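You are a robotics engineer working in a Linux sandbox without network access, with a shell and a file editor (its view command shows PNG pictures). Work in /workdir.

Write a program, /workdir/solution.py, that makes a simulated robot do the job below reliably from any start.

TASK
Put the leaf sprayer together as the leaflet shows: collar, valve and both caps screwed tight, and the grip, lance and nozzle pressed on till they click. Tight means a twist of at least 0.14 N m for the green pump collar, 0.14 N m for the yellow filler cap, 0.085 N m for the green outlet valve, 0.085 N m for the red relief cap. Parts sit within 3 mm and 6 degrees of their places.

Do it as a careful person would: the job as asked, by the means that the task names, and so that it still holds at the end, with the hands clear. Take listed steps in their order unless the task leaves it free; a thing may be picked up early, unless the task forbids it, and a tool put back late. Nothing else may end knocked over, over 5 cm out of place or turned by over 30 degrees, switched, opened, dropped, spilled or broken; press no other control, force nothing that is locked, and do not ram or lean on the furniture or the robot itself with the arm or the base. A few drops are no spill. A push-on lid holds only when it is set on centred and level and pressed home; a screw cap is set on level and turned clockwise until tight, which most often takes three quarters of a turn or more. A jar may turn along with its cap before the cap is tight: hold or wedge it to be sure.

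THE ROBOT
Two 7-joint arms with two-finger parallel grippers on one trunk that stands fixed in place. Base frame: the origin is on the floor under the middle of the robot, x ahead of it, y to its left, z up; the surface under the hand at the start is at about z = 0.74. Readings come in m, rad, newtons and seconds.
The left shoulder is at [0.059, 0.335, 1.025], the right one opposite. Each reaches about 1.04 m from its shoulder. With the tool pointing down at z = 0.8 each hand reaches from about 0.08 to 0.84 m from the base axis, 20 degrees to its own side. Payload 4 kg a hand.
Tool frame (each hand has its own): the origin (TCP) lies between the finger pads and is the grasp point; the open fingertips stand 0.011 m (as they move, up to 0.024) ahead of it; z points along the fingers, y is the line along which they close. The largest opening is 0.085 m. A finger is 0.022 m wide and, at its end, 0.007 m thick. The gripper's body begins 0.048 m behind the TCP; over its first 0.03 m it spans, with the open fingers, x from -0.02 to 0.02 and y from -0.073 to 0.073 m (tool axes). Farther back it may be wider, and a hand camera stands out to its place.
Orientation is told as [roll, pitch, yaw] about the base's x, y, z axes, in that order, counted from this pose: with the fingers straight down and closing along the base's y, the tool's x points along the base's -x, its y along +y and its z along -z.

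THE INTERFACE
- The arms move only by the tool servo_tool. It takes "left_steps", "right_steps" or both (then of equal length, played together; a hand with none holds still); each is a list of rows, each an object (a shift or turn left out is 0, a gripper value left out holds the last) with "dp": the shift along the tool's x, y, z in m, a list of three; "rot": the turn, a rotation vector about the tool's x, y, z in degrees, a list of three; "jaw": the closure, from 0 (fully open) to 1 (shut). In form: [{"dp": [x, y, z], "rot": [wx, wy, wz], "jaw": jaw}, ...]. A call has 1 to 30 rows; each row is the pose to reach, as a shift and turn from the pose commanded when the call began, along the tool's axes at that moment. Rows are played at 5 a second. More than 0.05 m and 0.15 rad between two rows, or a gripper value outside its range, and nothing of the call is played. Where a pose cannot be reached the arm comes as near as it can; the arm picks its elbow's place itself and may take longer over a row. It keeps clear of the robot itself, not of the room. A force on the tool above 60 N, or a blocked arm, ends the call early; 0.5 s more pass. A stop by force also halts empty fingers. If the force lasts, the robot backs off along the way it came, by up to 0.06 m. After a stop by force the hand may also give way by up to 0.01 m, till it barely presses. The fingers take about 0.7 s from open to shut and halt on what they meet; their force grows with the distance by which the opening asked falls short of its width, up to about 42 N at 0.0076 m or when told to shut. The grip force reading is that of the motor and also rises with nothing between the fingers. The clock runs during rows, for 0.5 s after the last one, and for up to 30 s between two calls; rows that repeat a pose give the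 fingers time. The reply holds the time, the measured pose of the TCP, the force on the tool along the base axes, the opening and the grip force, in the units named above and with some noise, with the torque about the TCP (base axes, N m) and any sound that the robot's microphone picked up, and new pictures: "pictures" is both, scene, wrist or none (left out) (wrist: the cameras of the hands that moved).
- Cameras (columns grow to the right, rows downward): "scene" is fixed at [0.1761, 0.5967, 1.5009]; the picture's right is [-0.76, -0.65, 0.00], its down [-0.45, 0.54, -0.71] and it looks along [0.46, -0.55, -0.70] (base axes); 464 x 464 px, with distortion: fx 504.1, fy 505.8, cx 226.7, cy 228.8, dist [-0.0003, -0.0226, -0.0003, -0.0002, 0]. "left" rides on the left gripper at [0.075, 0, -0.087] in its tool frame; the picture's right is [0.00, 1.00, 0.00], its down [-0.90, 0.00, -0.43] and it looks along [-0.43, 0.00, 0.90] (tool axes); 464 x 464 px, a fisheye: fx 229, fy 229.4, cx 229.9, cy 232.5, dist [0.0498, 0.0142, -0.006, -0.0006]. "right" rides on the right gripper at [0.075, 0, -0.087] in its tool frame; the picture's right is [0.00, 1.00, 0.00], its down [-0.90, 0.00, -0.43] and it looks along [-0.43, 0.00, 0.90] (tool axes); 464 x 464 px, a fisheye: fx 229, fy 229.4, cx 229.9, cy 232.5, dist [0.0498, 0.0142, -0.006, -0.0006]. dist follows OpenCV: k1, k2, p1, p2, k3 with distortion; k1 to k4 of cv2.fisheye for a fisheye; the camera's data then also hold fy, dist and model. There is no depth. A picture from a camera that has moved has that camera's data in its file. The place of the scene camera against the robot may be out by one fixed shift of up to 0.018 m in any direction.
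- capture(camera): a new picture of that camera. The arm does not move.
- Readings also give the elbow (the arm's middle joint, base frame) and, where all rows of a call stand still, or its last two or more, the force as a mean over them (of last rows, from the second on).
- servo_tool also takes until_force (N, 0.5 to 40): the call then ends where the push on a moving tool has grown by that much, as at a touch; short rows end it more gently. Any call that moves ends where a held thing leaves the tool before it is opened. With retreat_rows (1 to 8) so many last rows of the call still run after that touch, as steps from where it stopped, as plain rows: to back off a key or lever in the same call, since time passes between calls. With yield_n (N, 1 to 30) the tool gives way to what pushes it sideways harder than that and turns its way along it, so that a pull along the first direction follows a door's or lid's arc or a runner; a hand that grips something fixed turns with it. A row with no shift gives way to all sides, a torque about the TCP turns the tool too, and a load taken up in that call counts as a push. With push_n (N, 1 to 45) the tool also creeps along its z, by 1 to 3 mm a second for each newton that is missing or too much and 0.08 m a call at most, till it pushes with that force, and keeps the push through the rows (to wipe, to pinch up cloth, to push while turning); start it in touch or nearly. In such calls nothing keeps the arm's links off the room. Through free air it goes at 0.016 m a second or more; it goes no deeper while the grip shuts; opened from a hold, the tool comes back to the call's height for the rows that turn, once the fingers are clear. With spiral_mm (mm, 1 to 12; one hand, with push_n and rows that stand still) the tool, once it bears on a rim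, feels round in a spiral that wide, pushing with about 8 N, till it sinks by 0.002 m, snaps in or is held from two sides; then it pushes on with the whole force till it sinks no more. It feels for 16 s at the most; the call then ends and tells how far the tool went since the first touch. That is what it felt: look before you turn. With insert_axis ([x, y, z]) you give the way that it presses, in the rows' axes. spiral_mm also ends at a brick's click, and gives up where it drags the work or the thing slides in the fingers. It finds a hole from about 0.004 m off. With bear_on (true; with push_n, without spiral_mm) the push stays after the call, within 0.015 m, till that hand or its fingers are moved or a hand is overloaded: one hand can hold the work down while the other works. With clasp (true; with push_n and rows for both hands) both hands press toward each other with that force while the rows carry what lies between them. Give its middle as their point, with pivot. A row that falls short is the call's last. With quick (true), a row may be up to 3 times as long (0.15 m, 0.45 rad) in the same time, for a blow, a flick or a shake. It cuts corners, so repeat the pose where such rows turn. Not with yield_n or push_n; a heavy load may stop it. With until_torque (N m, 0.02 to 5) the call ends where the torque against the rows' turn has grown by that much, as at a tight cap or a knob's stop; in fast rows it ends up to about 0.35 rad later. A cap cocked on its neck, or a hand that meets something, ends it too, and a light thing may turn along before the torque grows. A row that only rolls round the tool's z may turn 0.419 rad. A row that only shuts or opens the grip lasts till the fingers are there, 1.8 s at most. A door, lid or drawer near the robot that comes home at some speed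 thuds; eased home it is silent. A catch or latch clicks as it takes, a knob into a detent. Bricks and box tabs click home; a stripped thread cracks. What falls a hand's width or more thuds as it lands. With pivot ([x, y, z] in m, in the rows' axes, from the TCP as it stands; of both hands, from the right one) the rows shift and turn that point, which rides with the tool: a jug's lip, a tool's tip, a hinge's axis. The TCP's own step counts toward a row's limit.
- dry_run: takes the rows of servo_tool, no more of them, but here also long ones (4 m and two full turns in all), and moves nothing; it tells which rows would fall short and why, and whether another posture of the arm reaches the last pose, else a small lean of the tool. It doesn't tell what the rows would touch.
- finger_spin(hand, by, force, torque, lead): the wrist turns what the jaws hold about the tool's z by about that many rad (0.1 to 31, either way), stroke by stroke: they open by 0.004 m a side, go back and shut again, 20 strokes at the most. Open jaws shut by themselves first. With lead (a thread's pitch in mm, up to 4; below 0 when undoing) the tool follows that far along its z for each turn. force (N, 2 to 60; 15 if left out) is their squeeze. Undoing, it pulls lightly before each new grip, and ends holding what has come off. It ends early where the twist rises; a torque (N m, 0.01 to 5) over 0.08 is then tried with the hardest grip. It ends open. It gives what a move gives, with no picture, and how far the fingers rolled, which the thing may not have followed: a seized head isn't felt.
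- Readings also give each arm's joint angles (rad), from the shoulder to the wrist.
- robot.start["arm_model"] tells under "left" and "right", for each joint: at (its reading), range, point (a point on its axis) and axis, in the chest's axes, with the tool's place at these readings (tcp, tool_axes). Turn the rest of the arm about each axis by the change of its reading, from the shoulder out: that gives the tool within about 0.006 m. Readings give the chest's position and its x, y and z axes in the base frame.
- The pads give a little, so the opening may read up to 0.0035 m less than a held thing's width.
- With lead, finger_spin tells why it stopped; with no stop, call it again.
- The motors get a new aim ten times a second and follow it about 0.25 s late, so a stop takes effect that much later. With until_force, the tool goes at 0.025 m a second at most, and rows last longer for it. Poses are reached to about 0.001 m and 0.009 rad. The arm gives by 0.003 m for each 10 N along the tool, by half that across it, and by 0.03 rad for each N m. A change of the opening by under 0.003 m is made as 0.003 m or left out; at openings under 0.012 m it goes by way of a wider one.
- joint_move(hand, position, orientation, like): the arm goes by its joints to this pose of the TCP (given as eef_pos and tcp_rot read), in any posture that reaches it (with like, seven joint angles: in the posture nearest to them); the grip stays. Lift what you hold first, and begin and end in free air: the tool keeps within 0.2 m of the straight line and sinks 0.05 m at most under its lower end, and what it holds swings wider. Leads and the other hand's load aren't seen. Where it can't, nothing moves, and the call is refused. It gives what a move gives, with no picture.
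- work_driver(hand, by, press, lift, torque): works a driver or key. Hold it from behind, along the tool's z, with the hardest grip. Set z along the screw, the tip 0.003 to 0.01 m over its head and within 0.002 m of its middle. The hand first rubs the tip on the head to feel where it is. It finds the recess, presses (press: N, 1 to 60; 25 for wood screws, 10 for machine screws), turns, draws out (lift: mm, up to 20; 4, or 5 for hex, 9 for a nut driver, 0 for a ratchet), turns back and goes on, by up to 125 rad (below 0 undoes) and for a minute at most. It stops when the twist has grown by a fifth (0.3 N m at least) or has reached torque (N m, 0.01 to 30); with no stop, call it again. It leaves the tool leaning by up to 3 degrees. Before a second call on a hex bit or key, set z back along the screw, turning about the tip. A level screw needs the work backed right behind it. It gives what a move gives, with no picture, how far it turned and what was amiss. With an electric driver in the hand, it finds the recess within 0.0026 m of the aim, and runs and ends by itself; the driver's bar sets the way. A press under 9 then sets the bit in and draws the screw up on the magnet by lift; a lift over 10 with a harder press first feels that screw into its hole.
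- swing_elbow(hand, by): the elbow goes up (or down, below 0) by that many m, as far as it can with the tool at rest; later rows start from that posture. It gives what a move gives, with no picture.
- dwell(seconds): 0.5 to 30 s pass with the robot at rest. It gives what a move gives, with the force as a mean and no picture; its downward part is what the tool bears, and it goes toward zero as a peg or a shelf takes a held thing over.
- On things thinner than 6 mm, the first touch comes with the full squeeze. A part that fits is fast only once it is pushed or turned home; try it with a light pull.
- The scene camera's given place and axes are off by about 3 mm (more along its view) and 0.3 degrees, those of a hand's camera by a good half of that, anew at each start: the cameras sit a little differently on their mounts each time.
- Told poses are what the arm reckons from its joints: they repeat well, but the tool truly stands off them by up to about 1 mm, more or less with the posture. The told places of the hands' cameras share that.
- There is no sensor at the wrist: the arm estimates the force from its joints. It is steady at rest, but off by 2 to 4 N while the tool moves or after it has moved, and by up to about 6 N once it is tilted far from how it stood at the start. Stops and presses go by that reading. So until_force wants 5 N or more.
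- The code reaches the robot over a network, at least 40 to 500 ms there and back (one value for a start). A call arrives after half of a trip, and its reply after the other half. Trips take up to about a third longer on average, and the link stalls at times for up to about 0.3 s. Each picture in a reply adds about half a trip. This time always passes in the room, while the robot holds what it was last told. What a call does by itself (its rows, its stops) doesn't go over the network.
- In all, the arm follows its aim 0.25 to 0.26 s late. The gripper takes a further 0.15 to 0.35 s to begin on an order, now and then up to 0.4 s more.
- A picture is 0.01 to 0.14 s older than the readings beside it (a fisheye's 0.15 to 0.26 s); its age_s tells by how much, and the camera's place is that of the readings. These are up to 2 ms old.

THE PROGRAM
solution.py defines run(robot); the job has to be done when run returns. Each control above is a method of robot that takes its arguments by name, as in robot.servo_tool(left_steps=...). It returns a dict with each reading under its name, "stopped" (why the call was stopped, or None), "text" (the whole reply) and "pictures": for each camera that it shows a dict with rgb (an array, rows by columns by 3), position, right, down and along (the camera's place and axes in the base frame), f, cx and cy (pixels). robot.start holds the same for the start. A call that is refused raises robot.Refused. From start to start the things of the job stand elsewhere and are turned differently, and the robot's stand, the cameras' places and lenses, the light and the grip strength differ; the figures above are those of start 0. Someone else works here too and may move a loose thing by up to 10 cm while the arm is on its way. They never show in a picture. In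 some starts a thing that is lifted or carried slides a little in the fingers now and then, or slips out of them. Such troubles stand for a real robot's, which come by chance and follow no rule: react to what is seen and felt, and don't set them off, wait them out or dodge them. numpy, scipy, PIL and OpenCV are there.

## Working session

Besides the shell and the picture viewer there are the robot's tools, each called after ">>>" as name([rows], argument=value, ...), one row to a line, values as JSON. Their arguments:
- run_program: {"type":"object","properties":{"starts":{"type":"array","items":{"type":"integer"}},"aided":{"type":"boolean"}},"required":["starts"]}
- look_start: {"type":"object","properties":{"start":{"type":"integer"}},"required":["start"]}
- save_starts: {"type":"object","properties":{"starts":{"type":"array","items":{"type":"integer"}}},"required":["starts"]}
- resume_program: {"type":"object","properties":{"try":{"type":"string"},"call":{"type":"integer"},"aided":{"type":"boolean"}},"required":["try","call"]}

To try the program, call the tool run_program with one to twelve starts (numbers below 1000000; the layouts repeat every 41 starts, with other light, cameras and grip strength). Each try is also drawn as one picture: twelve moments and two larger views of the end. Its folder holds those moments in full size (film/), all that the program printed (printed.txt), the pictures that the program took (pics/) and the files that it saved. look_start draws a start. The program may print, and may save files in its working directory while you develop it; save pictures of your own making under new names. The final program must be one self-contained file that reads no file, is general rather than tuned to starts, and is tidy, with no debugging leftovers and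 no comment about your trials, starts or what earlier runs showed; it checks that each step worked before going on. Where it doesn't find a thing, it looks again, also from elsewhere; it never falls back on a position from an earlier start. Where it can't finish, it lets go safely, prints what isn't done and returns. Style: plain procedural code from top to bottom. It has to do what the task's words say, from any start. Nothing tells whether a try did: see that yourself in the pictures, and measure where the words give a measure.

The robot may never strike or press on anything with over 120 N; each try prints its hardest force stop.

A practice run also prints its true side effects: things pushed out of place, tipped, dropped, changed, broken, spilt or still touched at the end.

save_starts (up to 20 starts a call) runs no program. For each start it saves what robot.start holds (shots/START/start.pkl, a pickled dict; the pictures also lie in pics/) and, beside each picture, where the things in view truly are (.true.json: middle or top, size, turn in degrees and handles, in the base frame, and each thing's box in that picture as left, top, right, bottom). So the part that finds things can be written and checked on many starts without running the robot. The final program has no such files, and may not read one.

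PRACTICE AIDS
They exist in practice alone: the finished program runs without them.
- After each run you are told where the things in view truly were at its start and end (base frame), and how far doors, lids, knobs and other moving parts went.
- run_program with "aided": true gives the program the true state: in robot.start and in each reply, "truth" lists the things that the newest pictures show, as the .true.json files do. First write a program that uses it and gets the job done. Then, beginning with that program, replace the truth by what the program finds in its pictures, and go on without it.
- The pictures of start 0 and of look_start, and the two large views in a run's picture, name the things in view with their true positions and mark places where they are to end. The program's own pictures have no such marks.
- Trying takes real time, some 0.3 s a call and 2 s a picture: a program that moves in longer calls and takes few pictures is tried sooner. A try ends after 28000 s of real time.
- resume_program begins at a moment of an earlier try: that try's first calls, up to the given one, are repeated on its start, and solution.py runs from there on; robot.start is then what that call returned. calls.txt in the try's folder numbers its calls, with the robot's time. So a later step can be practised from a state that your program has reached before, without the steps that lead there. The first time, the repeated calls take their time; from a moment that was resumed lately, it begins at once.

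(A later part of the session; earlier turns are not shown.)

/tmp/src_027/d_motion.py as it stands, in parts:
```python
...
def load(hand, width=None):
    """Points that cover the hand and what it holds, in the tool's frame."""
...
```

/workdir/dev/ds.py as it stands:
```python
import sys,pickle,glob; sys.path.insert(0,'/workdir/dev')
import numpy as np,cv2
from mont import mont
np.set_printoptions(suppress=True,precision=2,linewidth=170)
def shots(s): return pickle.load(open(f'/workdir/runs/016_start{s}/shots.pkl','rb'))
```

```bash
cd /workdir; cat dev/log.py; cat dev/snap.py
```

```text
# ---- development logging
import pickle, time, traceback, copy, os
np.set_printoptions(suppress=True, precision=1, linewidth=200)
TRUE={'seal':'pump seal','barrel':'pump barrel','ball':'valve ball','plunger':'pump plunger','collar':'green pump collar','grip':'black pump grip','poppet':'relief poppet','strainer':'filler strainer','red cap':'red relief cap','yellow cap':'yellow filler cap','dip tube':'dip tube','valve':'green outlet valve','lance':'brass lance','filter':'nozzle filter','nozzle':'orange nozzle'}
D=SimpleNamespace(f=None,n=0,pic=0,truth={},depth=0,step='')
def L(*a):
    if D.f is None: D.f=open('log.txt','a')
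    D.f.write('%6.1f '%state.reading['time']+' '*D.depth+' '.join(str(x) for x in a)+'\n'); D.f.flush()
def snapshot(): return {k:v for k,v in vars(state).items() if k not in('robot','album','reading')}|{'reading':{k:v for k,v in state.reading.items() if k not in('pictures',)}}
class Spy:
    def __init__(s,r): s.r=r; s.Refused=r.Refused; s.start=r.start
    def __getattr__(s,c):
        def call(**k):
            r=getattr(s.r,c)(**k); D.n+=1
            if r.get('truth'): D.truth={t['name']:t for t in r['truth']}
            if c=='capture': return r
            h=k.get('hand') or ('left' if 'left_steps' in k else 'right' if 'right_steps' in k else state.at_work or 'left')
            old,state.reading=state.reading,r; T=measured(h)
            p=carry(inverse(state.tank),T[:3,3]) if state.tank is not None else T[:3,3]
            L('#%d'%D.n,c[:5],h[0],len(k.get(h+'_steps',[])),{a:b for a,b in k.items() if a.startswith(('until','push','spir'))} or '','p',p,'sl %.0f yaw %.1f'%(slant(T),heading(T[:3,1])),'F',force(h),'Tz %.2f'%r[h+'_ft_torque'][2],'w %.1f'%opening(h),'q',joints(h)[[1,2,5,6]],
              'HEARD %s'%r['heard'] if r.get('heard') else '','STOP '+r['stopped'][:150] if r['stopped'] else '')
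            for l in r['text'].split('\n'):
                if 'leant' in l: L('LEANT',l); print('#%d'%D.n,l)
            if headroom(T)<62: L('HEADROOM %.0f'%headroom(T))
            if r['stopped']: open('stops.txt','a').write('#%d %s\n'%(D.n,r['text']))
            return r
        return call
def tdiff(name,T):
    t=D.truth.get(TRUE[name])
    if not t or T is None: return ''
    return 'err %s tilt %.0f/%d'%(carry(T,[7*(name=='nozzle'),0,height(name)/2])-np.array(t['centre'])*1000,angle(T[:3,2],Z),t['tilt'])+(' yaw %.0f/%d'%(heading(T[:3,0]),t['yaw']) if name=='nozzle' else '')
def ttank():
    t=D.truth.get('sprayer tank')
    return t and pose([t['centre'][0]*1000,t['centre'][1]*1000,BOARD_TOP])@turn(Z,t['yaw']+90)@pose((0,25.5,0))
def tseat(name):
    t=D.truth.get(TRUE[name]); K=ttank()
    return '' if not t or K is None else 'TRUE seat %s tilt %d relyaw %d'%(carry(inverse(K),np.array(t['centre'])*1000)-[*PARTS[name]['neck'],height(name)/2],t['tilt'],rel(name)[0])
def rel(name):
    t,k=D.truth.get(TRUE[name]),D.truth.get('sprayer tank')
    return t and k and (wrapped(t['yaw']-k['yaw']),k['yaw'],round(t['centre'][2]*1000-BOARD_TOP-height(name)/2,1))
def wrap(fn,after=None,enter=False):
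    f=globals()[fn]
    def g(*a,**k):
        if enter: L('>',fn,*[x for x in a if isinstance(x,(str,int,float))]); D.depth+=1
        t=time.process_time()
        try: r=f(*a,**k)
        except Trouble as e: L('TROUBLE in',fn,e); raise
        finally: D.depth-=enter
        if after: L(fn,after(r,*a),'cpu %.1f'%(time.process_time()-t))
        return r
    globals()[fn]=g
_dev=developed
def developed(hand,shot):
    p=_dev(hand,shot); D.pic+=1; p.id=D.pic; os.makedirs('snap',exist_ok=True)
    pickle.dump(dict(snapshot(),picture=dict(vars(p),rgb=np.uint8(p.rgb)),truth=D.truth,step=D.step),open('snap/%03d.pkl'%D.pic,'wb')); L('picture',D.pic); return p
_sup=support
def support(*a): D.sup=_sup(*a); return D.sup
def _tank(r,*a):
    K=ttank(); return '%s sup %.2f at %s %.1f'%(r,D.sup,state.tank[:3,3],heading(state.tank[:3,0]))+('' if K is None else ' err %s %.1f'%(state.tank[:3,3]-K[:3,3],wrapped(heading(state.tank[:3,0])-heading(K[:3,0]))))
wrap('track_tank',_tank)
wrap('look_closely',lambda r,n,p:'%s sup %.2f %s'%(r,D.sup,tdiff(n,state.loose[n])))
_las=look_at_spout
def look_at_spout(h):
    T=measured(h)@state.held[h][1]; k=D.pic; L('> look_at_spout'); _las(h); U=measured(h)@state.held[h][1]
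    L('look_at_spout','pics',D.pic-k,'yaw before %.1f after %.1f'%(heading(T[:3,0]),heading(U[:3,0])),tdiff('nozzle',U))
_lih=look_in_hand
def look_in_hand(h,p,m):
    n,H=state.held[h]; r=_lih(h,p,m); H2=state.held[h][1]; c=(tip(state.width)-6)*Z; M=H2@inverse(H)
    L('look_in_hand','sup %.2f'%support({n:np.eye(4)},measured(h)@H2,[p],NOTHING),'moved',carry(M,c)-c,Rotation.from_matrix(M[:3,:3]).as_rotvec(degrees=True),tdiff(n,measured(h)@H2),'| before',tdiff(n,measured(h)@H)); return r
wrap('look_at_rod',lambda r,p:'%s sup %.2f top %s %s'%(r,D.sup,carry(state.mounted['plunger'],109*Z),tdiff('plunger',state.tank@state.mounted['plunger'])))
_fit=fit
def fit(*a,**k): D.fit=_fit(*a,**k); return D.fit
wrap('look_at_seat',lambda r,n,p:'%s %s tilt %.1f sup %.2f %s'%(r,(inverse(state.tank@state.mounted[n])@D.fit)[:3,3],angle(D.fit[:3,2],Z),D.sup,tseat(n)))
wrap('feel_for_hole',lambda r,h:r,True)
wrap('search_parts',lambda r,ns,p:'missing %s'%[n for n in ns if n not in state.loose])
wrap('plan_move',lambda r,n,c,t,b:r and '%s slant %.0f lean %.0f w %d+%d%s%s'%(r.hand,slant(state.loose[n]@r.grasp),slant(r.grasp),r.width,r.extra,' BOLD'*b,' ODD'*(c is not grasps(n))))
wrap('plan_stroke',lambda r,n:r and '%s lean %.0f yaw %d span %d'%(r.hand,slant(r.grasp),r.yaw,r.span))
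wrap('tank_follows',lambda r,*a:'%.1f turned %.0f rel %s'%(r,state.turned[D.step]+a[2],rel(D.step)))
wrap('lower',lambda r,*a:'z %.1f'%r)
wrap('calibrate',lambda r,h:'%s %s white %s'%(state.mount[h][:3,3],Rotation.from_matrix(state.mount[h][:3,:3]).as_rotvec(degrees=True)*10,state.white[h]))
for fn in 'survey take insert set_down screw stroke check_seat search_round recover put_away park find_tank relocate_tank'.split(): wrap(fn,enter=True)
wrap('press',lambda r,*a:r,True)
wrap('travel')
_mount=mount
def mount(name):
    D.step=name; os.makedirs('snap',exist_ok=True); k=0
    while os.path.exists('snap/step_%s_%d.pkl'%(name,k)): k+=1
    pickle.dump(dict(snapshot(),call=D.n),open('snap/step_%s_%d.pkl'%(name,k),'wb')); L('=== MOUNT',name,'call',D.n); _mount(name)
_run=run
def run(robot):
    t=time.time()
    try:
        _run(Spy(robot))
        if D.truth:
            seen={}; ps=[]
            for k in range(3): ps+=view(carry(state.tank,150*Z),170,unlike=ps,slopes=(35,180)); seen.update(D.truth)
            D.truth=seen
            for n in state.mounted: L('FINAL',n,tseat(n))
            L('FINAL tank',rel('tank' if 0 else 'collar'))
            for h in HANDS: park(h)
    except Exception: L(traceback.format_exc()); print(traceback.format_exc()[-600:])
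    L('END real %.0f cpu %.0f'%(time.time()-t,time.process_time()))
exec(open('/workdir/dev/vt.py').read())
def snap(run,k):
    d=pickle.load(open(f'/workdir/runs/{run}/snap/{k:03d}.pkl','rb'))
    for a,b in d.items():
        if a not in('picture','truth','step'): setattr(state,a,b)
    p=SimpleNamespace(**d['picture']); p.rgb=np.float32(p.rgb); p.truth=d['truth']; p.step=d['step']; state.album=[]; return p
```

```bash
cd /workdir; python3 - <<'E'
import json,glob
for f in sorted(glob.glob('runs/027_start111/pics/*.json'))[17:45]:
    d=json.load(open(f)); print(f[-16:],[round(x*1000) for x in d['position']],[round(x,2) for x in d['along']], d.get('time'))
E
cat src/d_motion.py
```

```text
cs/043_left.json [513, 220, 897] [-0.42, -0.12, -0.9] None
cs/050_left.json [651, 43, 1000] [-0.3, 0.3, -0.9] None
cs/055_left.json [639, 0, 1060] [-0.22, 0.37, -0.9] None
cs/058_left.json [566, 187, 1112] [0.1, -0.49, -0.86] None
cs/062_left.json [464, 114, 1086] [0.65, 0.15, -0.74] None
cs/068_left.json [475, 222, 979] [0.52, -0.66, -0.54] None
cs/073_left.json [664, 30, 1060] [-0.4, 0.15, -0.9] None
cs/076_left.json [456, 129, 1080] [0.72, 0.02, -0.7] None
s/079_right.json [555, 16, 1105] [0.22, 0.53, -0.82] None
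s/082_right.json [488, -15, 988] [0.57, 0.66, -0.49] None
s/085_right.json [566, -28, 1048] [0.23, 0.53, -0.82] None
s/087_right.json [461, -37, 1038] [0.57, 0.66, -0.5] None
s/089_right.json [554, 16, 1106] [0.22, 0.54, -0.82] None
s/091_right.json [489, -13, 989] [0.57, 0.66, -0.5] None
s/094_right.json [605, -22, 1055] [-0.07, 0.48, -0.87] None
s/096_right.json [551, -9, 1093] [0.06, 0.6, -0.8] None
s/099_right.json [433, 32, 1050] [0.79, 0.16, -0.6] None
s/102_right.json [654, 139, 1023] [0.11, -0.13, -0.99] None
s/104_right.json [488, 210, 1026] [-0.22, -0.37, -0.9] None
s/108_right.json [505, -22, 994] [0.44, 0.72, -0.54] None
cs/116_left.json [612, 52, 1120] [-0.22, 0.37, -0.9] None
cs/119_left.json [475, 78, 1051] [0.5, 0.2, -0.85] None
cs/121_left.json [460, 80, 1007] [0.58, 0.17, -0.8] None
cs/126_left.json [536, 87, 1000] [0.38, 0.22, -0.9] None
cs/128_left.json [557, 31, 1060] [0.4, 0.15, -0.9] None
cs/131_left.json [498, -36, 1116] [0.56, 0.05, -0.83] None
cs/133_left.json [535, 105, 999] [0.41, 0.16, -0.9] None
cs/137_left.json [535, 105, 1025] [0.4, 0.16, -0.9] None


# ---------------------------------------------------------------- moving

class Trouble(Exception):
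    """A step did not go as planned."""


def attempt(step, *arguments):
    """Runs a step, and tells whether it went through."""
    try:
        step(*arguments)
    except Trouble as trouble:
        print("Trouble:", trouble)
        return False
    return True


def order(control, **arguments):
    try:
        state.reading = getattr(state.robot, control)(**arguments)
    except state.robot.Refused as refusal:
        raise Trouble("the robot refused a move (%s)" % refusal)
    state.clicked |= any(sound in str(state.reading.get("heard")) for sound in ("click", "snap"))
    return state.reading


def measured(hand):
    R = Rotation.from_euler("xyz", state.reading[hand + "_tcp_rot"]).as_matrix()
    return pose(np.multiply(state.reading[hand + "_eef_pos"], 1000), R) @ DOWNWARD


def joints(hand):
    return np.array(state.reading[hand + "_joint angles"], float)


def opening(hand):
    return 1000 * state.reading[hand + "_grip_width"]


def force(hand):
    return np.array(state.reading.get(hand + "_mean force", state.reading[hand + "_wrist_force"]), float)


def other(hand):
    return HANDS[hand == "left"]


def jaw(width):
    return float(np.clip(1 - width / FULL_OPENING, 0, 1))


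def set_jaws(hand, width):
    order("servo_tool", **{hand + "_steps": [{"jaw": jaw(width)}]})
    return opening(hand)


def play(hand, poses, width=None, **options):
    """Plays the poses as rows and keeps track of the commanded pose. False if the rows were stopped."""
    while poses:
        start, rows = state.aim[hand], []
        for T in poses[:30]:
            D = inverse(start) @ T
            rot = Rotation.from_matrix(D[:3, :3]).as_rotvec(degrees=True)
            rows.append({"dp": (D[:3, 3] / 1000).tolist(), "rot": rot.tolist()})
            if width is not None:
                rows[-1]["jaw"] = jaw(width)
            if np.linalg.norm(rot) > 150:
                break
        played, poses = poses[:len(rows)], poses[len(rows):]
        reply = order("servo_tool", **{hand + "_steps": rows}, **options)
        state.aim[hand] = played[-1]
        if reply["stopped"]:
            here = measured(hand)
            way = [T for A, B in zip([start] + played, played) for T in line(A, B, 0.3, 0.3)]
            on_the_way = "row's line" in reply["text"]
            state.aim[hand] = min(way, key=lambda T: np.hypot(*gap(T, here))) if on_the_way else here
            return False
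    return True


def settle(hand):
    """With the tool in free air, its measured pose tells what the commanded one is. True if they agreed."""
    here = measured(hand)
    far, bent = gap(here, state.aim[hand])
    state.aim[hand] = here if far > 1.5 or bent > 1.2 else line(state.aim[hand], here, far / 2.5 + 1e-6, 360)[0]
    return far < 3 and bent < 2


def through(hand, goals, step):
    return [T for A, B in zip((state.aim[hand], *goals), goals) for T in line(A, B, step)]


def glide(hand, *goals, width=None, step=25):
    """Moves through free air along straight lines."""
    way = through(hand, goals, step)
    arrived = play(hand, way + way[-1:], width)
    return settle(hand) and arrived


def feel(hand, *goals, step=4.5, newtons=7):
    """Moves slowly through the goals and stops at a touch. Gives how far short of the last one the tool stands."""
    play(hand, through(hand, goals, step), until_force=newtons)
    return gap(measured(hand), goals[-1])[0]


def pushing(hand, T, newtons):
    """The pose to command so that the tool, held at T, pushes straight down with this force: the arm gives."""
    push = -newtons * Z
    step = np.r_[0.15 * (push + T[:3, 2] * (T[:3, 2] @ push)), 0, 0, 0]
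    elbow = np.multiply(state.reading[hand + "_elbow"], 1000)
    for joint in (mirrored(hand, pose(SHOULDER))[:3, 3], elbow, wrist(T)):
        give = np.cross(T[:3, 3] - joint, push) / JOINT_STIFFNESS
        step += np.r_[np.cross(give, T[:3, 3] - joint), np.degrees(give)]
    return nudged(T, step)


def load(hand, width=None):
    """Points that cover the hand and what it holds, in the tool's frame."""
    points = hand_shape(round(opening(hand) if width is None else width))[1]
    if state.held.get(hand):
        name, T = state.held[hand]
        points = np.vstack([points, carry(T, part_skin(name))])
    return points


def hand_solids(hand):
    return placed(measured(hand), hand_shape(round(opening(hand)))[0])


def carried(hands=HANDS):
    """The solids of what the hands hold."""
    held = [placed(measured(hand) @ H, part_solids(name)) for hand, (name, H) in state.held.items() if hand in hands]
    return np.vstack([NOTHING] + held)


def outward(hand, point):
    """The level direction from the shoulder to the point."""
    return unit((point - mirrored(hand, pose(SHOULDER))[:3, 3]) * [1, 1, 0])


def raised(hand, T, points, level, lean=-90):
    """T with at least this lean outward and the points above the level, the arm neither stretched nor upright."""
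    ahead = outward(hand, T[:3, 3])
    T = nudged(T, np.r_[0, 0, 0, max(0, lean - 90 + angle(T[:3, 2], ahead)) * np.cross(ahead, Z)])
    T = mirrored(hand, shifted(T, max(0, level - carry(T, points)[:, 2].min()) * Z))
    w = wrist(T) - SHOULDER
    out = np.hypot(w[0], w[1])
    nearest = 0.22 * UPPER_ARM + np.sqrt(max(FOREARM ** 2 - (0.975 * UPPER_ARM - w[2]) ** 2, 0))
    farthest = np.sqrt(max((REACH - 1) ** 2 - w[2] ** 2, 0))
    return mirrored(hand, shifted(T, (np.clip(out, nearest, farthest) - out) * unit(w * [1, 1, 0])))


def swing(hand, A, qa, qb):
    """The tool's poses after A while the joints go evenly from qa to qb, without the last one."""
    n = int(abs(qb - qa).max() / 0.02) + 2
    off = A[:3, 3] - tool_pose(hand, qa)[:3, 3]
    return [shifted(tool_pose(hand, qa + (qb - qa) * k / n), off * (1 - k / n)) for k in range(1, n)]


def thinned(start, poses):
    """As few of the poses as will do for rows."""
    way, last = [], start
    for T, following in zip(poses, poses[1:]):
        far, bent = gap(last, following)
        if far > 42 or bent > 7.8:
            way, last = way + line(last, T, 45, 8.2), T
    return way + line(last, poses[-1], 45, 8.2)


def is_free(start, way, points, solids, margin):
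    """Whether the way keeps the margin, or at least as much room as there is at its ends."""
    margin = min([margin] + [clearance(solids, carry(T, points)) - 1 for T in (start, way[-1])])
    fine = (T for A, B in zip([start] + way, way) for T in line(A, B, 15, 5))
    return all(clearance(solids, carry(T, points), max(margin, 0)) >= margin for T in fine)


def route(hand, goal, q_goal, points, by_joints):
    """A free way to the goal: the poses up, across and down, and the joint angles at the end of the way across."""
    start, solids = state.aim[hand], np.vstack([obstacles(), hand_solids(other(hand)), carried([other(hand)])])
    q_start, direct = posture(hand, start, joints(hand)), line(start, goal)
    near = gap(start, goal)[0] < 110 and abs(q_goal - q_start).max() < 0.6
    if near and not by_joints and is_free(start, direct, points, solids, 8):
        return [], direct, [], q_goal
    blanket, margin = np.vstack([solids, slab(TABLE_TOP + (150 if by_joints else 100))]), 50 if by_joints else 18
    overhead = min(80 if by_joints else 64, headroom(start) - 1, headroom(goal) - 1)
    limits = np.abs([JOINT_LIMITS, q_start, q_goal]).max(0)
    for beyond, lean, level in itertools.product((0.04, np.inf), (-90, 0, 14, 28), TABLE_TOP + CRUISING_HEIGHTS):
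        A, B = raised(hand, start, points, level, lean), raised(hand, goal, points, level, lean)
        qa, qb = posture(hand, A, q_start), posture(hand, B, q_goal)
        if (np.abs([qa, qb]) > limits + beyond).any():
            continue
        across = [T if by_joints else raised(hand, T, points, level) for T in swing(hand, A, qa, qb)]
        up, across, down = line(start, A), thinned(A, across + [B]), line(B, goal)
        fine = (T for P, Q in zip([A] + across, across) for T in line(P, Q, 20, 5))
        if (min(map(headroom, up + across + down)) > overhead
                and is_free(start, up, points, solids, 10) and is_free(B, down, points, solids, 10)
                and all(clearance(blanket, carry(T, points), 60) > margin for T in fine)):
            return up, across, down, qb
    raise Trouble("no free way for the %s hand" % hand)


def drive(hand, goal, width, by_joints):
    """Follows a free way to the goal, by the joints where the arm has to change its posture. True if it gets there."""
    q = posture(hand, goal)
    q = posture(hand, goal, beyond=1) if q is None else q
    if q is None:
        raise Trouble("the %s hand does not reach its place" % hand)
    by_joints = by_joints or q[5] * joints(hand)[5] < 0 or joints(hand)[1] < 0
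    up, across, down, q = route(hand, goal, q, np.vstack([load(hand), load(hand, width)]), by_joints)
    if by_joints:
        unhindered = play(hand, up)
        if unhindered:
            rpy = Rotation.from_matrix((across[-1] @ DOWNWARD)[:3, :3]).as_euler("xyz")
            order("joint_move", hand=hand, position=(across[-1][:3, 3] / 1000).tolist(), orientation=rpy.tolist(),
                  like=q.tolist())
            state.aim[hand] = across[-1]
            unhindered = not state.reading["stopped"] and play(hand, down + [goal], width)
    else:
        way = up + across + down
        way = [T for before, T in zip([state.aim[hand]] + way, way) if max(gap(before, T)) > 0.01]
        unhindered = play(hand, way + [goal], width)
    there = settle(hand)
    if not unhindered:
        raise Trouble("the %s hand was stopped on its way" % hand)
    return there


def travel(hand, goal, width=None):
    """Takes the hand to the goal after the other hand has made room. A goal that it fails at is shunned after that."""
    if state.at_work == other(hand):
        park(other(hand))
    state.at_work = hand
    state.shunned[hand].append(wrist(goal))
    if not (drive(hand, goal, width, False) or drive(hand, goal, width, True)):
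        raise Trouble("the %s hand does not get to its place" % hand)
    state.shunned[hand].pop()
    if abs(joints(hand)[2]) > 0.9 and joints(hand)[1] > 0.45:
        order("swing_elbow", hand=hand, by=0.3)
        settle(hand)


def park(hand):
    state.at_work = hand
    for yaw in sorted((90, 180, 250), key=lambda a: abs(wrapped(a - heading(-mirrored(hand, state.aim[hand])[:3, 0])))):
        goal = mirrored(hand, pose((480, 560, 1000)) @ turn(Z, yaw) @ DOWNWARD)
        if posture(hand, goal) is not None:
            travel(hand, goal)
            break
    state.at_work = None


def reachable(hand, poses, beyond=0):
    """The posture at the first of the poses, if the arm gets from there to the others too."""
    found = []
    for T in poses:
        found.append(posture(hand, T, beyond=beyond))
        shunned = any(np.linalg.norm(wrist(T) - place) < 35 for place in state.shunned[hand])
        if shunned or found[-1] is None or abs(found[-1] - found[0]).max() > 0.9:
            return None
    return found[0]


def effort(hand, q, before=None):
    """A price for a posture: for its distance from the one before, a nearly straight wrist and a stretched elbow."""
    before = joints(hand) if before is None else before
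    return (0.35 * abs(q - before).max() + 1.5 * (q[5] * before[5] < 0) + 12 * max(0, 0.5 - abs(q[5]))
            + 4 * max(0, 0.7 - q[3]) + 10 * max(0, 0.3 - q[1]) + 2 * max(0, abs(q[6]) - 2.5))


def viewpoint(target, distance, hands, unlike, slopes):
    """The hand and tool pose from which the target is best seen.

    If possible that is not from the places in unlike, and within the range of slopes away from straight above.
    """
    solids, choices = obstacles(), []
    busy = np.vstack([NOTHING] + [hand_solids(hand) for hand in state.held if hand not in hands])
    blockers = solids[distances(solids, target[None])[:, 0] > 12]
    for hand in hands:
        hinge = np.cross(outward(hand, target), Z)
        for lean in range(0, 60, 12):
            for yaw in range(0, 360, 20):
                T = pose(target) @ turn(hinge, lean) @ turn(Z, yaw) @ DOWNWARD @ pose((-18, 0, -distance))
                q = reachable(hand, [T])
                if q is not None:
                    side = unit(carry(T, CAMERA) - target)
                    alike = sum(max(0, 32 - angle(side, unit(eye - target))) for eye in unlike)
                    change = 2.5 * (state.at_work == other(hand))
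                    beside = abs(angle(side, Z) - np.clip(angle(side, Z), *slopes))
                    choices.append((lean / 20 + effort(hand, q) + (alike + beside) / 6 + change, hand, T))
    best = None
    for price, hand, T in sorted(choices, key=lambda c: c[0]):
        if best and price >= best[0]:
            break
        if clearance(solids, carry(T, load(hand))) > 14 and clearance(busy, carry(T, load(hand)), 30) > 28:
            price += 8 * hidden(blockers, carry(T, CAMERA), target + 12 * np.array([X, -X, Y, -Y])).mean()
            if not best or price < best[0]:
                best = price, hand, T
    return best and best[1:]
```

```bash
cd /workdir; for d in runs/02[2-6]_start*; do awk -v d=$(basename $d) '/=== MOUNT/{s=$4} s=="seal" && /look_in_hand/{print d, $0}' $d/log.txt 2>/dev/null; done | cut -c1-200 | head -80; grep -l "cannot be set down" runs/*/printed.txt | tail -20
```

```text
022_start14  113.2  look_in_hand sup 0.84 moved [ 0.1 -0.4  0.2] [ 0. -0.  0.] err [ 1.3 -0.1 -0.9] tilt 0/1 | before err [ 0.9 -0.1 -0.6] tilt 0/1
022_start21   98.9  look_in_hand sup 0.85 moved [-0.4  0.6  0.1] [-0.  0. -0.] err [-0.1  0.6 -0.6] tilt 0/1 | before err [ 0.5  0.4 -0.5] tilt 0/1
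022_start28   92.7  look_in_hand sup 0.84 moved [ 0.2 -0.1  0.7] [ 0. -0.  0.] err [ 1.8  0.5 -1.1] tilt 0/1 | before err [ 1.6  0.6 -0.3] tilt 0/1
022_start30  101.7  look_in_hand sup 0.75 moved [0.  0.3 0.7] [-0.  0. -0.] err [ 0.1 -1.1 -0.9] tilt 0/1 | before err [ 0.2 -0.8 -0.2] tilt 0/1
022_start31   95.4  look_in_hand sup 0.70 moved [-0.7  0.3 -1.4] [ 0. -0.  0.] err [-0.7 -0.  -1.4] tilt 0/5 | before err [-0.1  0.6 -2.6] tilt 0/5
022_start35   90.3  look_in_hand sup 0.74 moved [-0.1 -0.1 -0.1] [ 0. -0.  0.] err [ 0.2  0.8 -1. ] tilt 0/1 | before err [ 0.2  0.7 -1.1] tilt 0/1
022_start37   94.8  look_in_hand sup 0.84 moved [-0.   0.2  0.1] [ 0. -0.  0.] err [-0.2  0.1 -1.2] tilt 0/0 | before err [ 0.   0.2 -1.1] tilt 0/0
022_start38  104.1  look_in_hand sup 0.70 moved [0.4 0.1 2.1] [-0.  0. -0.] err [ 0.3 -0.9 -2.8] tilt 0/0 | before err [-0.1 -0.9 -0.6] tilt 0/0
022_start39   89.3  look_in_hand sup 0.81 moved [-0.3  0.8  0.4] [-0.  0. -0.] err [-0.8  0.  -0.2] tilt 0/1 | before err [0.  0.2 0.2] tilt 0/1
022_start40   90.5  look_in_hand sup 0.78 moved [-0.4  0.6 -0.1] [-0.  0. -0.] err [-0.4  0.3 -0.9] tilt 0/0 | before err [-0.   0.9 -0.9] tilt 0/0
023_start35   91.2  look_in_hand sup 0.78 moved [ 0.2 -0.2  0.4] [ 0. -0.  0.] err [ 0.7  0.1 -0.6] tilt 0/1 | before err [ 0.5  0.2 -0.3] tilt 0/1
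023_start38   88.7  look_in_hand sup 0.75 moved [-0.2 -0.  -0.1] [-0.  0.  0.] err [ 0.4 -1.6 -0.8] tilt 0/0 | before err [ 0.2 -1.7 -0.9] tilt 0/0
023_start42  103.4  look_in_hand sup 0.75 moved [0.  0.6 1.3] [-0. -0. -0.] err [ 0.2 -0.6 -0. ] tilt 0/2 | before err [0.2 0.  1.3] tilt 0/2
023_start43   98.6  look_in_hand sup 0.69 moved [-0.5  1.4 -0.3] [-0.  0.  0.] err [ 0.3 -0.6  0.1] tilt 0/0 | before err [ 0.8  0.8 -0.2] tilt 0/0
023_start46   92.3  look_in_hand sup 0.83 moved [-0.1  0.3  0.3] [-0. -0. -0.] err [ 0.1  0.  -1. ] tilt 0/0 | before err [ 0.4  0.2 -0.7] tilt 0/0
023_start47  111.7  look_in_hand sup 0.76 moved [-0.2 -0.2 -0.3] [0. 0. 0.] err [ 0.6 -0.9  0.3] tilt 0/0 | before err [ 0.8 -1.2  0. ] tilt 0/0
023_start49  128.4  look_in_hand sup 0.81 moved [-0.4 -0.1 -1. ] [0. 0. 0.] err [ 0.6  0.4 -0.8] tilt 0/3 | before err [ 0.1  0.2 -1.8] tilt 0/3
023_start50  101.0  look_in_hand sup 0.78 moved [-0.2 -0.1 -0.1] [-0.  0. -0.] err [-0.   0.9  0.7] tilt 0/0 | before err [-0.   0.6  0.6] tilt 0/0
023_start53  107.6  look_in_hand sup 0.85 moved [-0.2  0.1 -0.6] [ 0. -0. -0.] err [-1.   0.3 -1.1] tilt 0/0 | before err [-0.9  0.4 -1.7] tilt 0/0
023_start54   98.8  look_in_hand sup 0.79 moved [-0.  -0.7 -0.5] [0. 0. 0.] err [ 0.2  0.1 -2. ] tilt 0/3 | before err [-0.2 -0.4 -2.5] tilt 0/3
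025_start44   97.6  look_in_hand sup 0.89 moved [-0.1  0.7  0.1] [ 0. -0. -0.] err [-0.2 -0.4 -1.3] tilt 0/1 | before err [-1.  -0.3 -1.2] tilt 0/1
025_start45  103.0  look_in_hand sup 0.82 moved [0.1 0.5 1. ] [-0. -0. -0.] err [-0.1  0.2 -1.8] tilt 0/0 | before err [-0.5  0.5 -0.9] tilt 0/0
025_start46   92.7  look_in_hand sup 0.87 moved [0.1 0.1 0.6] [-0. -0. -0.] err [-0.4 -0.4 -1.7] tilt 0/1 | before err [-0.4 -0.2 -1.1] tilt 0/1
025_start47  110.7  look_in_hand sup 0.81 moved [-0.2 -0.1 -0.2] [ 0.  0. -0.] err [ 1.2 -0.2 -0.2] tilt 0/0 | before err [ 1.3 -0.4 -0.4] tilt 0/0
025_start48   93.1  look_in_hand sup 0.84 moved [0.  0.2 0.5] [ 0. -0.  0.] err [ 0.1  0.1 -1.5] tilt 0/2 | before err [ 0.1  0.2 -1. ] tilt 0/2
025_start51  100.1  look_in_hand sup 0.79 moved [0.  0.3 0.4] [ 0. -0.  0.] err [-0.2 -0.5 -0.4] tilt 0/3 | before err [-0.2 -0.2 -0. ] tilt 0/3
025_start52  115.5  look_in_hand sup 0.81 moved [-0.5  1.1 -0.1] [-0.  0. -0.] err [-0.8 -0.3  0.2] tilt 0/1 | before err [0.2 0.4 0.1] tilt 0/1
025_start54  105.2  look_in_hand sup 0.84 moved [-0.5  0.2 -0.7] [ 0.  0. -0.] err [-0.9  0.3 -0.9] tilt 0/1 | before err [-0.4  0.3 -1.6] tilt 0/1
025_start64   91.0  look_in_hand sup 0.83 moved [-0.9  0.8 -0.9] [ 0.  0. -0.] err [ 1.2 -0.8 -1.2] tilt 0/0 | before err [ 0.  -0.5 -2. ] tilt 0/0
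025_start67  107.7  look_in_hand sup 0.81 moved [ 0.2 -1.   0.2] [ 0. -0. -0.] err [ 0.2  0.8 -1.8] tilt 0/0 | before err [-0.3 -0.  -1.6] tilt 0/0
026_start55   92.5  look_in_hand sup 0.78 moved [-0.5  0.2 -1.5] [ 0.1  0.  -0. ] err [ 0.  -1.3 -1.3] tilt 0/3 | before err [-0.2 -0.9 -2.9] tilt 0/3
026_start62   89.6  look_in_hand sup 0.78 moved [-0.3  0.5  0.8] [-0.1  0.   0. ] err [-0.8 -0.2 -1. ] tilt 0/1 | before err [-0.2 -0.3 -0.2] tilt 0/1
026_start70  104.4  look_in_hand sup 0.80 moved [-0.3  0.5 -0.1] [0. 0. 0.] err [ 0.   1.2 -1.3] tilt 0/1 | before err [ 0.6  1.3 -1.5] tilt 0/1
026_start71   98.7  look_in_hand sup 0.81 moved [-0.1 -0.2 -0. ] [ 0. -0. -0.] err [-0.1  0.2 -0.5] tilt 0/0 | before err [-0.1  0.1 -0.6] tilt 0/0
026_start74   91.2  look_in_hand sup 0.86 moved [-0.4 -0.4 -1. ] [ 0.  0. -0.] err [ 0.4 -0.2  0.3] tilt 0/1 | before err [ 0.1  0.2 -0.8] tilt 0/1
026_start75   96.8  look_in_hand sup 0.79 moved [ 0.1 -0.1  0.2] [ 0. -0. -0.] err [ 0.1  1.3 -0.9] tilt 0/2 | before err [-0.   1.2 -0.7] tilt 0/2
026_start76  100.0  look_in_hand sup 0.78 moved [-1.1  0.4 -0.8] [0. 0. 0.] err [ 0.1  1.5 -0.7] tilt 0/2 | before err [ 1.   0.7 -1.5] tilt 0/2
026_start79   92.1  look_in_hand sup 0.81 moved [0.1 0.2 0.8] [-0. -0.  0.] err [-0.  -0.5 -1.5] tilt 0/0 | before err [ 0.  -0.3 -0.6] tilt 0/0
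026_start80   93.2  look_in_hand sup 0.81 moved [-0.2  0.6  0.1] [-0. -0. -0.] err [-0.8 -0.6 -0.7] tilt 0/1 | before err [-0.2 -0.4 -0.6] tilt 0/1
026_start84   97.1  look_in_hand sup 0.84 moved [-0.   0.3  0.9] [-0. -0.  0.] err [ 0.   0.6 -0.1] tilt 0/0 | before err [0.2 0.8 0.9] tilt 0/0
runs/017_start6/printed.txt
runs/022_start30/printed.txt
runs/022_start31/printed.txt
runs/022_start35/printed.txt
runs/022_start38/printed.txt
runs/023_start35/printed.txt
runs/025_start67/printed.txt
runs/027_start104/printed.txt
runs/027_start108/printed.txt
runs/027_start111/printed.txt
runs/027_start112/printed.txt
```

```bash
cd /workdir; for s in 101 103 104 107 108 109 112; do echo "== $s"; cat runs/027_start$s/printed.txt; done; cat dev/drop.py; cat dev/vt.py
```

```text
== 101
Trouble: the ball lies otherwise than it seemed
Trouble: the strainer is not where it was
Trouble: no hand can take the strainer
The sprayer is put together.
== 103
Trouble: the red cap is not where it was
The sprayer is put together.
== 104
Trouble: the red cap is not where it was
Trouble: the red cap does not come to its seat
Trouble: the red cap cannot be set down in this grasp
Trouble: the nozzle lies otherwise than it seemed
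The sprayer is put together.
== 107
Trouble: the seal lies otherwise than it seemed
Trouble: the right hand was stopped on its way
Trouble: the strainer is not where it was
The sprayer is put together.
== 108
Trouble: the right hand was stopped on its way
Trouble: the strainer cannot be set down in this grasp
Trouble: the strainer lies otherwise than it seemed
The sprayer is put together.
== 109
Trouble: the fingers met something on their way to the seal
The sprayer is put together.
== 112
Trouble: the strainer cannot be set down in this grasp
Trouble: the right hand was stopped on its way
Trouble: the strainer cannot be set down in this grasp
Trouble: the fingers missed the valve
The sprayer is put together.

# ---- development: lets go of some parts in mid air to exercise the recovery
_order=order
def order(control,**a):
    if not hasattr(D,'drops'):
        D.rng=np.random.default_rng(int(1e4*abs(state.reading['left_eef_pos'][0]+3*state.reading['right_eef_pos'][1]))+7); D.drops=[str(n) for n in D.rng.choice(list(PARTS),4,replace=False)]; L('DROPS',D.drops)
    for h in HANDS:
        rows=a.get(h+'_steps'); name=state.held.get(h,(None,))[0]
        if rows and name in D.drops and len(rows)>7 and len(a)==1:
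            D.drops.remove(name); k=int(D.rng.integers(0,min(len(rows)-4,13))); rows=[dict(r) for r in rows[:k+4]]
            for r in rows[k:]: r['jaw']=jaw(state.width+10)
            _order(control,**{h+'_steps':rows}); r=_order(control,**{h+'_steps':[{'jaw':1}]}); L('DEV DROP',name); print('dropped',name)
            r['stopped']='DEV DROP'; return r
    return _order(control,**a)
exec(open('/workdir/dev/ds.py').read())
import time
for f in sorted(glob.glob('/workdir/src/[a-z]_*.py')): exec(compile(open(f).read(),f,'exec'))
TRUE={'seal':'pump seal','barrel':'pump barrel','ball':'valve ball','plunger':'pump plunger','collar':'green pump collar','grip':'black pump grip','poppet':'relief poppet','strainer':'filler strainer','red cap':'red relief cap','yellow cap':'yellow filler cap','dip tube':'dip tube','valve':'green outlet valve','lance':'brass lance','filter':'nozzle filter','nozzle':'orange nozzle'}
def reset():
    state.mount={h:np.eye(4) for h in HANDS}; state.white={h:np.float32([215,210,198]) for h in HANDS}
    state.shunned={h:[] for h in HANDS}; state.misses={n:[] for n in PARTS}; state.loose={}; state.mounted={}; state.held={}; state.tank=state.board=None
def load_set(s):
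    reset(); S=shots(s); P=[]
    for sh in S:
        state.reading=sh['reading']; p=developed(sh['hand'],sh['pic']); p.tag=sh['tag']; p.truth={t['name']:t for t in sh['truth']}; P.append(p)
    return P
def true_tank(P):
    t=[p.truth['sprayer tank'] for p in P if 'sprayer tank' in p.truth][0]
    return pose(np.array([*t['centre'][:2],0])*1000+[0,25.5,BOARD_TOP])
NONE=np.zeros((0,16))
def draw(p,things,T,blockers=NONE,half=None,size=300,centre=None,dots=True):
    _,px,n,k,_=in_view(things,T,p,blockers)
    allp=project(p,carry(T,[[0,0,15]])) if not len(px) else px
    c=(allp.min(0)+allp.max(0))/2 if centre is None else centre; half=half or max(14,np.ptp(allp,axis=0).max()/2+10); s=size/(2*half)
    M=np.array([[s,0,size/2-s*c[0]],[0,s,size/2-s*c[1]]]); im=cv2.warpAffine(np.uint8(p.rgb)[:,:,::-1].copy(),M,(size,size),flags=cv2.INTER_CUBIC)
    if dots:
        for q,kk in zip(px,k): cv2.circle(im,tuple(np.round((q@M[:,:2].T+M[:,2])*16).astype(int).tolist()),14,(0,255,255) if kk=='edge' else (255,0,255) if kk=='hole' else (255,255,0),-1,cv2.LINE_AA,4)
    return im
def label(im,t): cv2.putText(im,t,(2,12),0,.42,(0,0,0),3); cv2.putText(im,t,(2,12),0,.42,(255,255,255),1); return im
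def prepared(s):
    P=load_set(s); K=true_tank(P)
    for h in HANDS:
        V=[p for p in P if p.tag=='tank' and p.hand==h]
        if not V: continue
        state.tank=state.board=fit({'tank':np.eye(4)},K,V,NONE,[15,15,.5,.1,.1,8],reaches=(8,5,3,2,1.5),with_camera=True); balance_white(V)
    return P
def truth_of(p_list,name):
    return [p.truth[TRUE[name]] for p in p_list if TRUE[name] in p.truth][-1]
def err(name,T,t):
    c=carry(T,[7*(name=='nozzle'),0,height(name)/2]); return c-np.array(t['centre'])*1000, angle(T[:3,2],Z), t['tilt']
reset()
```

```bash
cd /workdir; cat > dev/first.py <<'E'

# ---- development: only the first part
_to_do=to_do
def to_do(): return [n for n in _to_do() if n=='seal']
E
cp solution.py /tmp/solution_027.py; cat src/[a-z]_*.py dev/log.py dev/first.py > solution.py; cat src/b_geom.py
```

```text
# ---------------------------------------------------------------- geometry

def unit(v):
    return v / np.sqrt(np.square(v).sum(-1, keepdims=True) + 1e-24)


def pose(p=(0, 0, 0), R=np.eye(3)):
    T = np.eye(4)
    T[:3, :3], T[:3, 3] = R, p
    return T


def turn(axis, degrees):
    """A pose that turns about an axis through the origin."""
    return pose(R=cv2.Rodrigues(np.radians(np.multiply(axis, degrees)))[0])


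def inverse(T):
    return pose(-T[:3, 3] @ T[:3, :3], T[:3, :3].T)


def carry(T, points):
    return np.asarray(points, float) @ T[:3, :3].T + T[:3, 3]


def shifted(T, by):
    return pose(T[:3, 3] + by, T[:3, :3])


def nudged(T, step):
    """T shifted by step[:3] (mm) and turned about its own origin by step[3:] (degrees)."""
    return pose(T[:3, 3] + step[:3], turn(step[3:6], 1)[:3, :3] @ T[:3, :3])


def swung(T, point, degrees):
    """T turned about the upright line through the point."""
    return pose(point) @ turn(Z, degrees) @ pose(-point) @ T


def angle(a, b):
    return np.degrees(np.arccos(np.clip(np.dot(a, b), -1, 1)))


def gap(A, B):
    """Distance (mm) and angle (degrees) between two poses."""
    return np.linalg.norm(A[:3, 3] - B[:3, 3]), angle(1, (np.sum(A[:3, :3] * B[:3, :3]) - 1) / 2)


def heading(v):
    return np.degrees(np.arctan2(v[1], v[0]))


def wrapped(degrees):
    return (degrees + 180) % 360 - 180


def line(A, B, step=40, bend=8):
    """Poses on the straight way from A to B, without A."""
    far, bent = gap(A, B)
    n = int(max(far / step, bent / bend)) + 1
    whole = np.r_[B[:3, 3] - A[:3, 3], Rotation.from_matrix(B[:3, :3] @ A[:3, :3].T).as_rotvec(degrees=True)]
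    return [nudged(A, whole * k / n) for k in range(1, n + 1)]


# A solid is a row: its pose (3 x 4), its three half sizes, and 1 for a cylinder or 0 for a box.

def box(x0, x1, y0, y1, z0, z1, curved=0):
    low, high = np.array([x0, y0, z0], float), np.array([x1, y1, z1], float)
    return np.r_[pose((low + high) / 2)[:3].ravel(), abs(high - low) / 2, curved]


def cylinder(r, z0, z1, x=0, y=0):
    return box(x - r, x + r, y - r, y + r, z0, z1, 1)


def placed(T, solids):
    solids = np.array(solids, float).reshape(-1, 16)
    frames = T[:3, :3] @ solids[:, :12].reshape(-1, 3, 4)
    frames[:, :, 3] += T[:3, 3]
    return np.c_[frames.reshape(-1, 12), solids[:, 12:]]


def within(solids, points):
    """The points in the frame of each solid."""
    frames = solids[:, :12].reshape(-1, 3, 4)
    return (points - frames[:, None, :, 3]) @ frames[:, :, :3]


def distances(solids, points):
    """Signed distance from each solid to each point."""
    p = abs(within(solids, points))
    curved = solids[:, 15] > 0
    p[curved, :, 0] = np.hypot(p[curved, :, 0], p[curved, :, 1])
    p[curved, :, 1] = 0
    p -= solids[:, None, 12:15]
    return np.linalg.norm(np.maximum(p, 0), axis=2) + np.minimum(p.max(2), 0)


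def clearance(solids, points, enough=25):
    """The least distance between the solids and the points, counted up to enough."""
    groups = np.resize(points, (len(points) // 24 + 1, 24, 3))
    centres = groups.mean(1)
    near = distances(solids, centres) < np.sqrt(np.square(groups - centres[:, None]).sum(2).max(1)) + enough
    if not near.any():
        return enough
    return min(enough, distances(solids[near.any(1)], groups[near.any(0)].reshape(-1, 3)).min())


def hidden(solids, eye, points, grow=0.0):
    """Which of the points lie behind a solid as seen from the eye."""
    if len(solids) > 8 and len(points):
        centre = points.mean(0)
        spread = np.linalg.norm(points - centre, axis=1).max()
        along = np.linspace(eye, centre, 16)
        room = np.linspace(0, spread, 16) + np.linalg.norm(centre - eye) / 30 + abs(grow) * 2
        solids = solids[(distances(solids, along) < room).any(1)]
    o = within(solids, eye[None])
    d = within(solids, points) - o + 1e-9
    half = solids[:, None, 12:15] + grow
    a, b = (-half - o) / d, (half - o) / d
    a, b = np.minimum(a, b).T, np.maximum(a, b).T
    enter, leave = np.maximum(np.maximum(a[0], a[1]), a[2]).T, np.minimum(np.minimum(b[0], b[1]), b[2]).T
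    dd = d[..., 0] ** 2 + d[..., 1] ** 2
    closest = -(o[..., 0] * d[..., 0] + o[..., 1] * d[..., 1]) / dd
    spread = closest ** 2 - (o[..., 0] ** 2 + o[..., 1] ** 2 - half[..., 0] ** 2) / dd
    spread = np.where(solids[:, 15:] > 0, np.sqrt(np.maximum(spread, 0)), np.inf)
    enter, leave = np.maximum(enter, closest - spread), np.minimum(leave, closest + spread)
    return ((enter < leave) & (enter < 1) & (leave > 0)).any(0)


def skin(solids, spacing, grow=0):
    """Points that cover the surface of the solids."""
    points = []
    for s in solids:
        axes = [np.linspace(-h, h, int(2 * h / spacing) + 2) for h in s[12:15] + grow]
        p = np.stack(np.meshgrid(*axes), -1).reshape(-1, 3)
        p = p[(abs(p) > s[12:15] + grow - 1e-6).any(1)]
        if s[15]:
            p[:, :2] = unit(p[:, :2]) * abs(p[:, :2]).max(1, keepdims=True)
        points.append(carry(s[:12].reshape(3, 4), p))
    return np.vstack(points)


# ---------------------------------------------------------------- the hand and the arm

def tip(width):
    """How far the fingertips stand ahead of the TCP at this opening."""
    return np.sqrt(57.5 ** 2 - (width / 2 - 5.5) ** 2) - 33


def link(y0, z0, y1, z1, half_thickness, half_width):
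    length = np.hypot(y1 - y0, z1 - z0)
    T = pose((0, y0, z0)) @ turn(X, np.degrees(np.arctan2(y0 - y1, z1 - z0)))
    return placed(T, box(-half_width, half_width, -half_thickness, half_thickness, -3, length + 3))[0]


@functools.lru_cache(None)
def hand_shape(width, spare=4):
    """The hand at this opening in its tool frame: its solids, and points on its skin, with room to spare behind."""
    y, z = width / 2, tip(width)
    finger = [box(-11, 11, y, y + 7.5, z - 38, z), box(-8, 8, y + 7, y + 13.5, z - 38, z - 6)]
    links = [link(y + 9, z - 34, y + 25, z - 50, 6, 13), link(y + 25, z - 50, 59 + width / 20, -64 - width / 4, 6, 13),
             link(y + 7, z - 45, 13, -77, 5, 19), link(59 + width / 20, -64 - width / 4, 30, -84, 6, 13)]
    finger, links = [np.vstack([s, placed(turn(Z, 180), s)]) for s in (finger, links)]
    body = np.array([box(-20, 20, -22, 22, -70, -48), box(-32, 32, -40, 40, -100, -66), cylinder(40, -160, -96),
                     cylinder(46, -330, -160), box(-58, -30, -19, 19, -123, -83), box(35, 84, -46, 46, -166, -128)])
    camera_case = np.array([box(60, 97, -18, 18, -118, -81)])
    points = [skin(finger, 5), skin(links, 9, spare / 4), skin(body[:1], 9), skin(body[1:], 15, spare),
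              skin(camera_case, 10, spare)]
    return np.vstack([finger, links, body]), np.vstack(points)


def mirrored(hand, T):
    """The right arm is the mirror image of the left one."""
    return T * np.outer([1, -1, 1, 1], [1, -1, 1, 1]) if hand == "right" else T


def wrist(T):
    return T[:3, 3] - WRIST_TO_TCP * T[:3, 2]


def headroom(T):
    """How far the middle of the wrist is from what hangs over the table."""
    x, _, z = wrist(T)
    return np.hypot(max(SHELF_FRONT - x, 0), max(SHELF_BOTTOM - z, 0))


def posture(hand, T, like=None, beyond=0):
    """Joint angles, elbow up, that put the tool at T, or None. With like: the nearest ones, whatever the limits.

    The limits leave some room in reserve; beyond tells what share of it may be used.
    """
    T = mirrored(hand, T)
    w = wrist(T) - SHOULDER
    far = np.linalg.norm(w)
    from_body = min(np.hypot(*wrist(T)[:2]), np.hypot(w[0], w[1] + 2 * SHOULDER[1]))  # the trunk and the other shoulder
    roomy = from_body > 195 - 15 * beyond and headroom(T) > 70 - 8 * beyond
    if like is None and not (roomy and 290 - 10 * beyond < far < REACH + 12 * beyond):
        return None
    q1 = -np.arctan2(w[1], w[0])
    q4 = np.arccos(np.clip((far ** 2 - UPPER_ARM ** 2 - FOREARM ** 2) / (2 * UPPER_ARM * FOREARM), -1, 1))
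    q2 = np.arccos(w[2] / far) - np.arctan2(FOREARM * np.sin(q4), UPPER_ARM + FOREARM * np.cos(q4))
    c, s, cp, sp = np.cos(q1), np.sin(q1), np.cos(q2 + q4), np.sin(q2 + q4)
    M = np.array([[cp * c, -cp * s, -sp], [s, c, 0], [sp * c, -sp * s, cp]]) @ T[:3, :3]
    found = []
    for bend in (1, -1):
        q5, q7 = np.arctan2(bend * M[1, 2], bend * M[0, 2]), np.arctan2(-bend * M[2, 1], bend * M[2, 0])
        q = np.array([q1, q2, 0, q4, q5, bend * np.arccos(np.clip(M[2, 2], -1, 1)), q7])
        if like is not None:
            found.append(q + 2 * np.pi * np.round((like - q) / (2 * np.pi)))
        elif (abs(q) < JOINT_LIMITS + 0.12 * beyond).all():
            return q
    return min(found, key=lambda q: abs(q - like).sum(), default=None)


def tool_pose(hand, q):
    q = np.degrees(q)
    T = pose(SHOULDER) @ turn(Z, -q[0]) @ turn(Y, q[1]) @ pose(UPPER_ARM * Z) @ turn(Z, q[2]) @ turn(Y, q[3])
    T = T @ pose(FOREARM * Z) @ turn(Z, q[4]) @ turn(Y, q[5]) @ turn(Z, q[6] + 180) @ pose(WRIST_TO_TCP * Z)
    return mirrored(hand, T)
```

>>> run_program(starts=[111], aided=true)

```text
start 111: the program ran to its end; ended at 142 s after 53 calls; force stops 0; side effects: none; picture: runs/028_start111/film.png
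truly, at the start (base frame, m): pump seal middle [0.436, 0.216, 0.744], turned -180.0 degrees; pump barrel middle [0.722, 0.499, 0.757], turned -13.0 degrees; valve ball middle [0.411, 0.324, 0.749], turned 159.0 degrees; pump plunger middle [0.67, 0.31, 0.803], turned -90.0 degrees; filler strainer middle [0.819, -0.151, 0.762], turned -58.0 degrees; dip tube middle [0.71, -0.3, 0.802], turned -90.0 degrees; nozzle filter middle [0.478, -0.348, 0.758], turned -8.0 degrees; relief poppet middle [0.515, 0.368, 0.763], turned 64.0 degrees; green pump collar middle [0.713, 0.2, 0.765], turned -5.0 degrees; black pump grip middle [0.595, 0.212, 0.763], turned -9.0 degrees; yellow filler cap middle [0.714, -0.398, 0.754], turned -63.0 degrees; green outlet valve middle [0.44, -0.07, 0.757], turned -111.0 degrees; brass lance middle [0.68, 0.39, 0.793], turned -90.0 degrees; orange nozzle middle [0.59, -0.194, 0.759], turned 5.0 degrees; red relief cap middle [0.447, -0.259, 0.759], turned 152.0 degrees; sprayer tank middle [0.61, 0.025, 0.81], turned -90.0 degrees
truly, at the end (base frame, m): pump seal middle [0.61, 0.108, 0.868], turned 130.0 degrees; pump barrel middle [0.722, 0.499, 0.757], turned -13.0 degrees; valve ball middle [0.411, 0.324, 0.749], turned 159.0 degrees; pump plunger middle [0.67, 0.31, 0.803], turned -90.0 degrees; filler strainer middle [0.819, -0.151, 0.762], turned -58.0 degrees; dip tube middle [0.71, -0.3, 0.802], turned -90.0 degrees; nozzle filter middle [0.478, -0.348, 0.758], turned -8.0 degrees; relief poppet middle [0.515, 0.368, 0.763], turned 64.0 degrees; green pump collar middle [0.713, 0.2, 0.765], turned -5.0 degrees; black pump grip middle [0.595, 0.212, 0.763], turned -9.0 degrees; yellow filler cap middle [0.714, -0.398,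 0.754], turned -63.0 degrees; green outlet valve middle [0.44, -0.07, 0.757], turned -111.0 degrees; brass lance middle [0.68, 0.39, 0.793], turned -90.0 degrees; orange nozzle middle [0.59, -0.194, 0.759], turned 5.0 degrees; red relief cap middle [0.447, -0.259, 0.759], turned 152.0 degrees; muslin middle [0.547, -0.543, 0.757], its own corners [[0.653, -0.479, 0.741], [0.612, -0.585, 0.741], [0.574, -0.685, 0.761], [0.4, -0.472, 0.741]], 38% lying open
The sprayer is put together.
```

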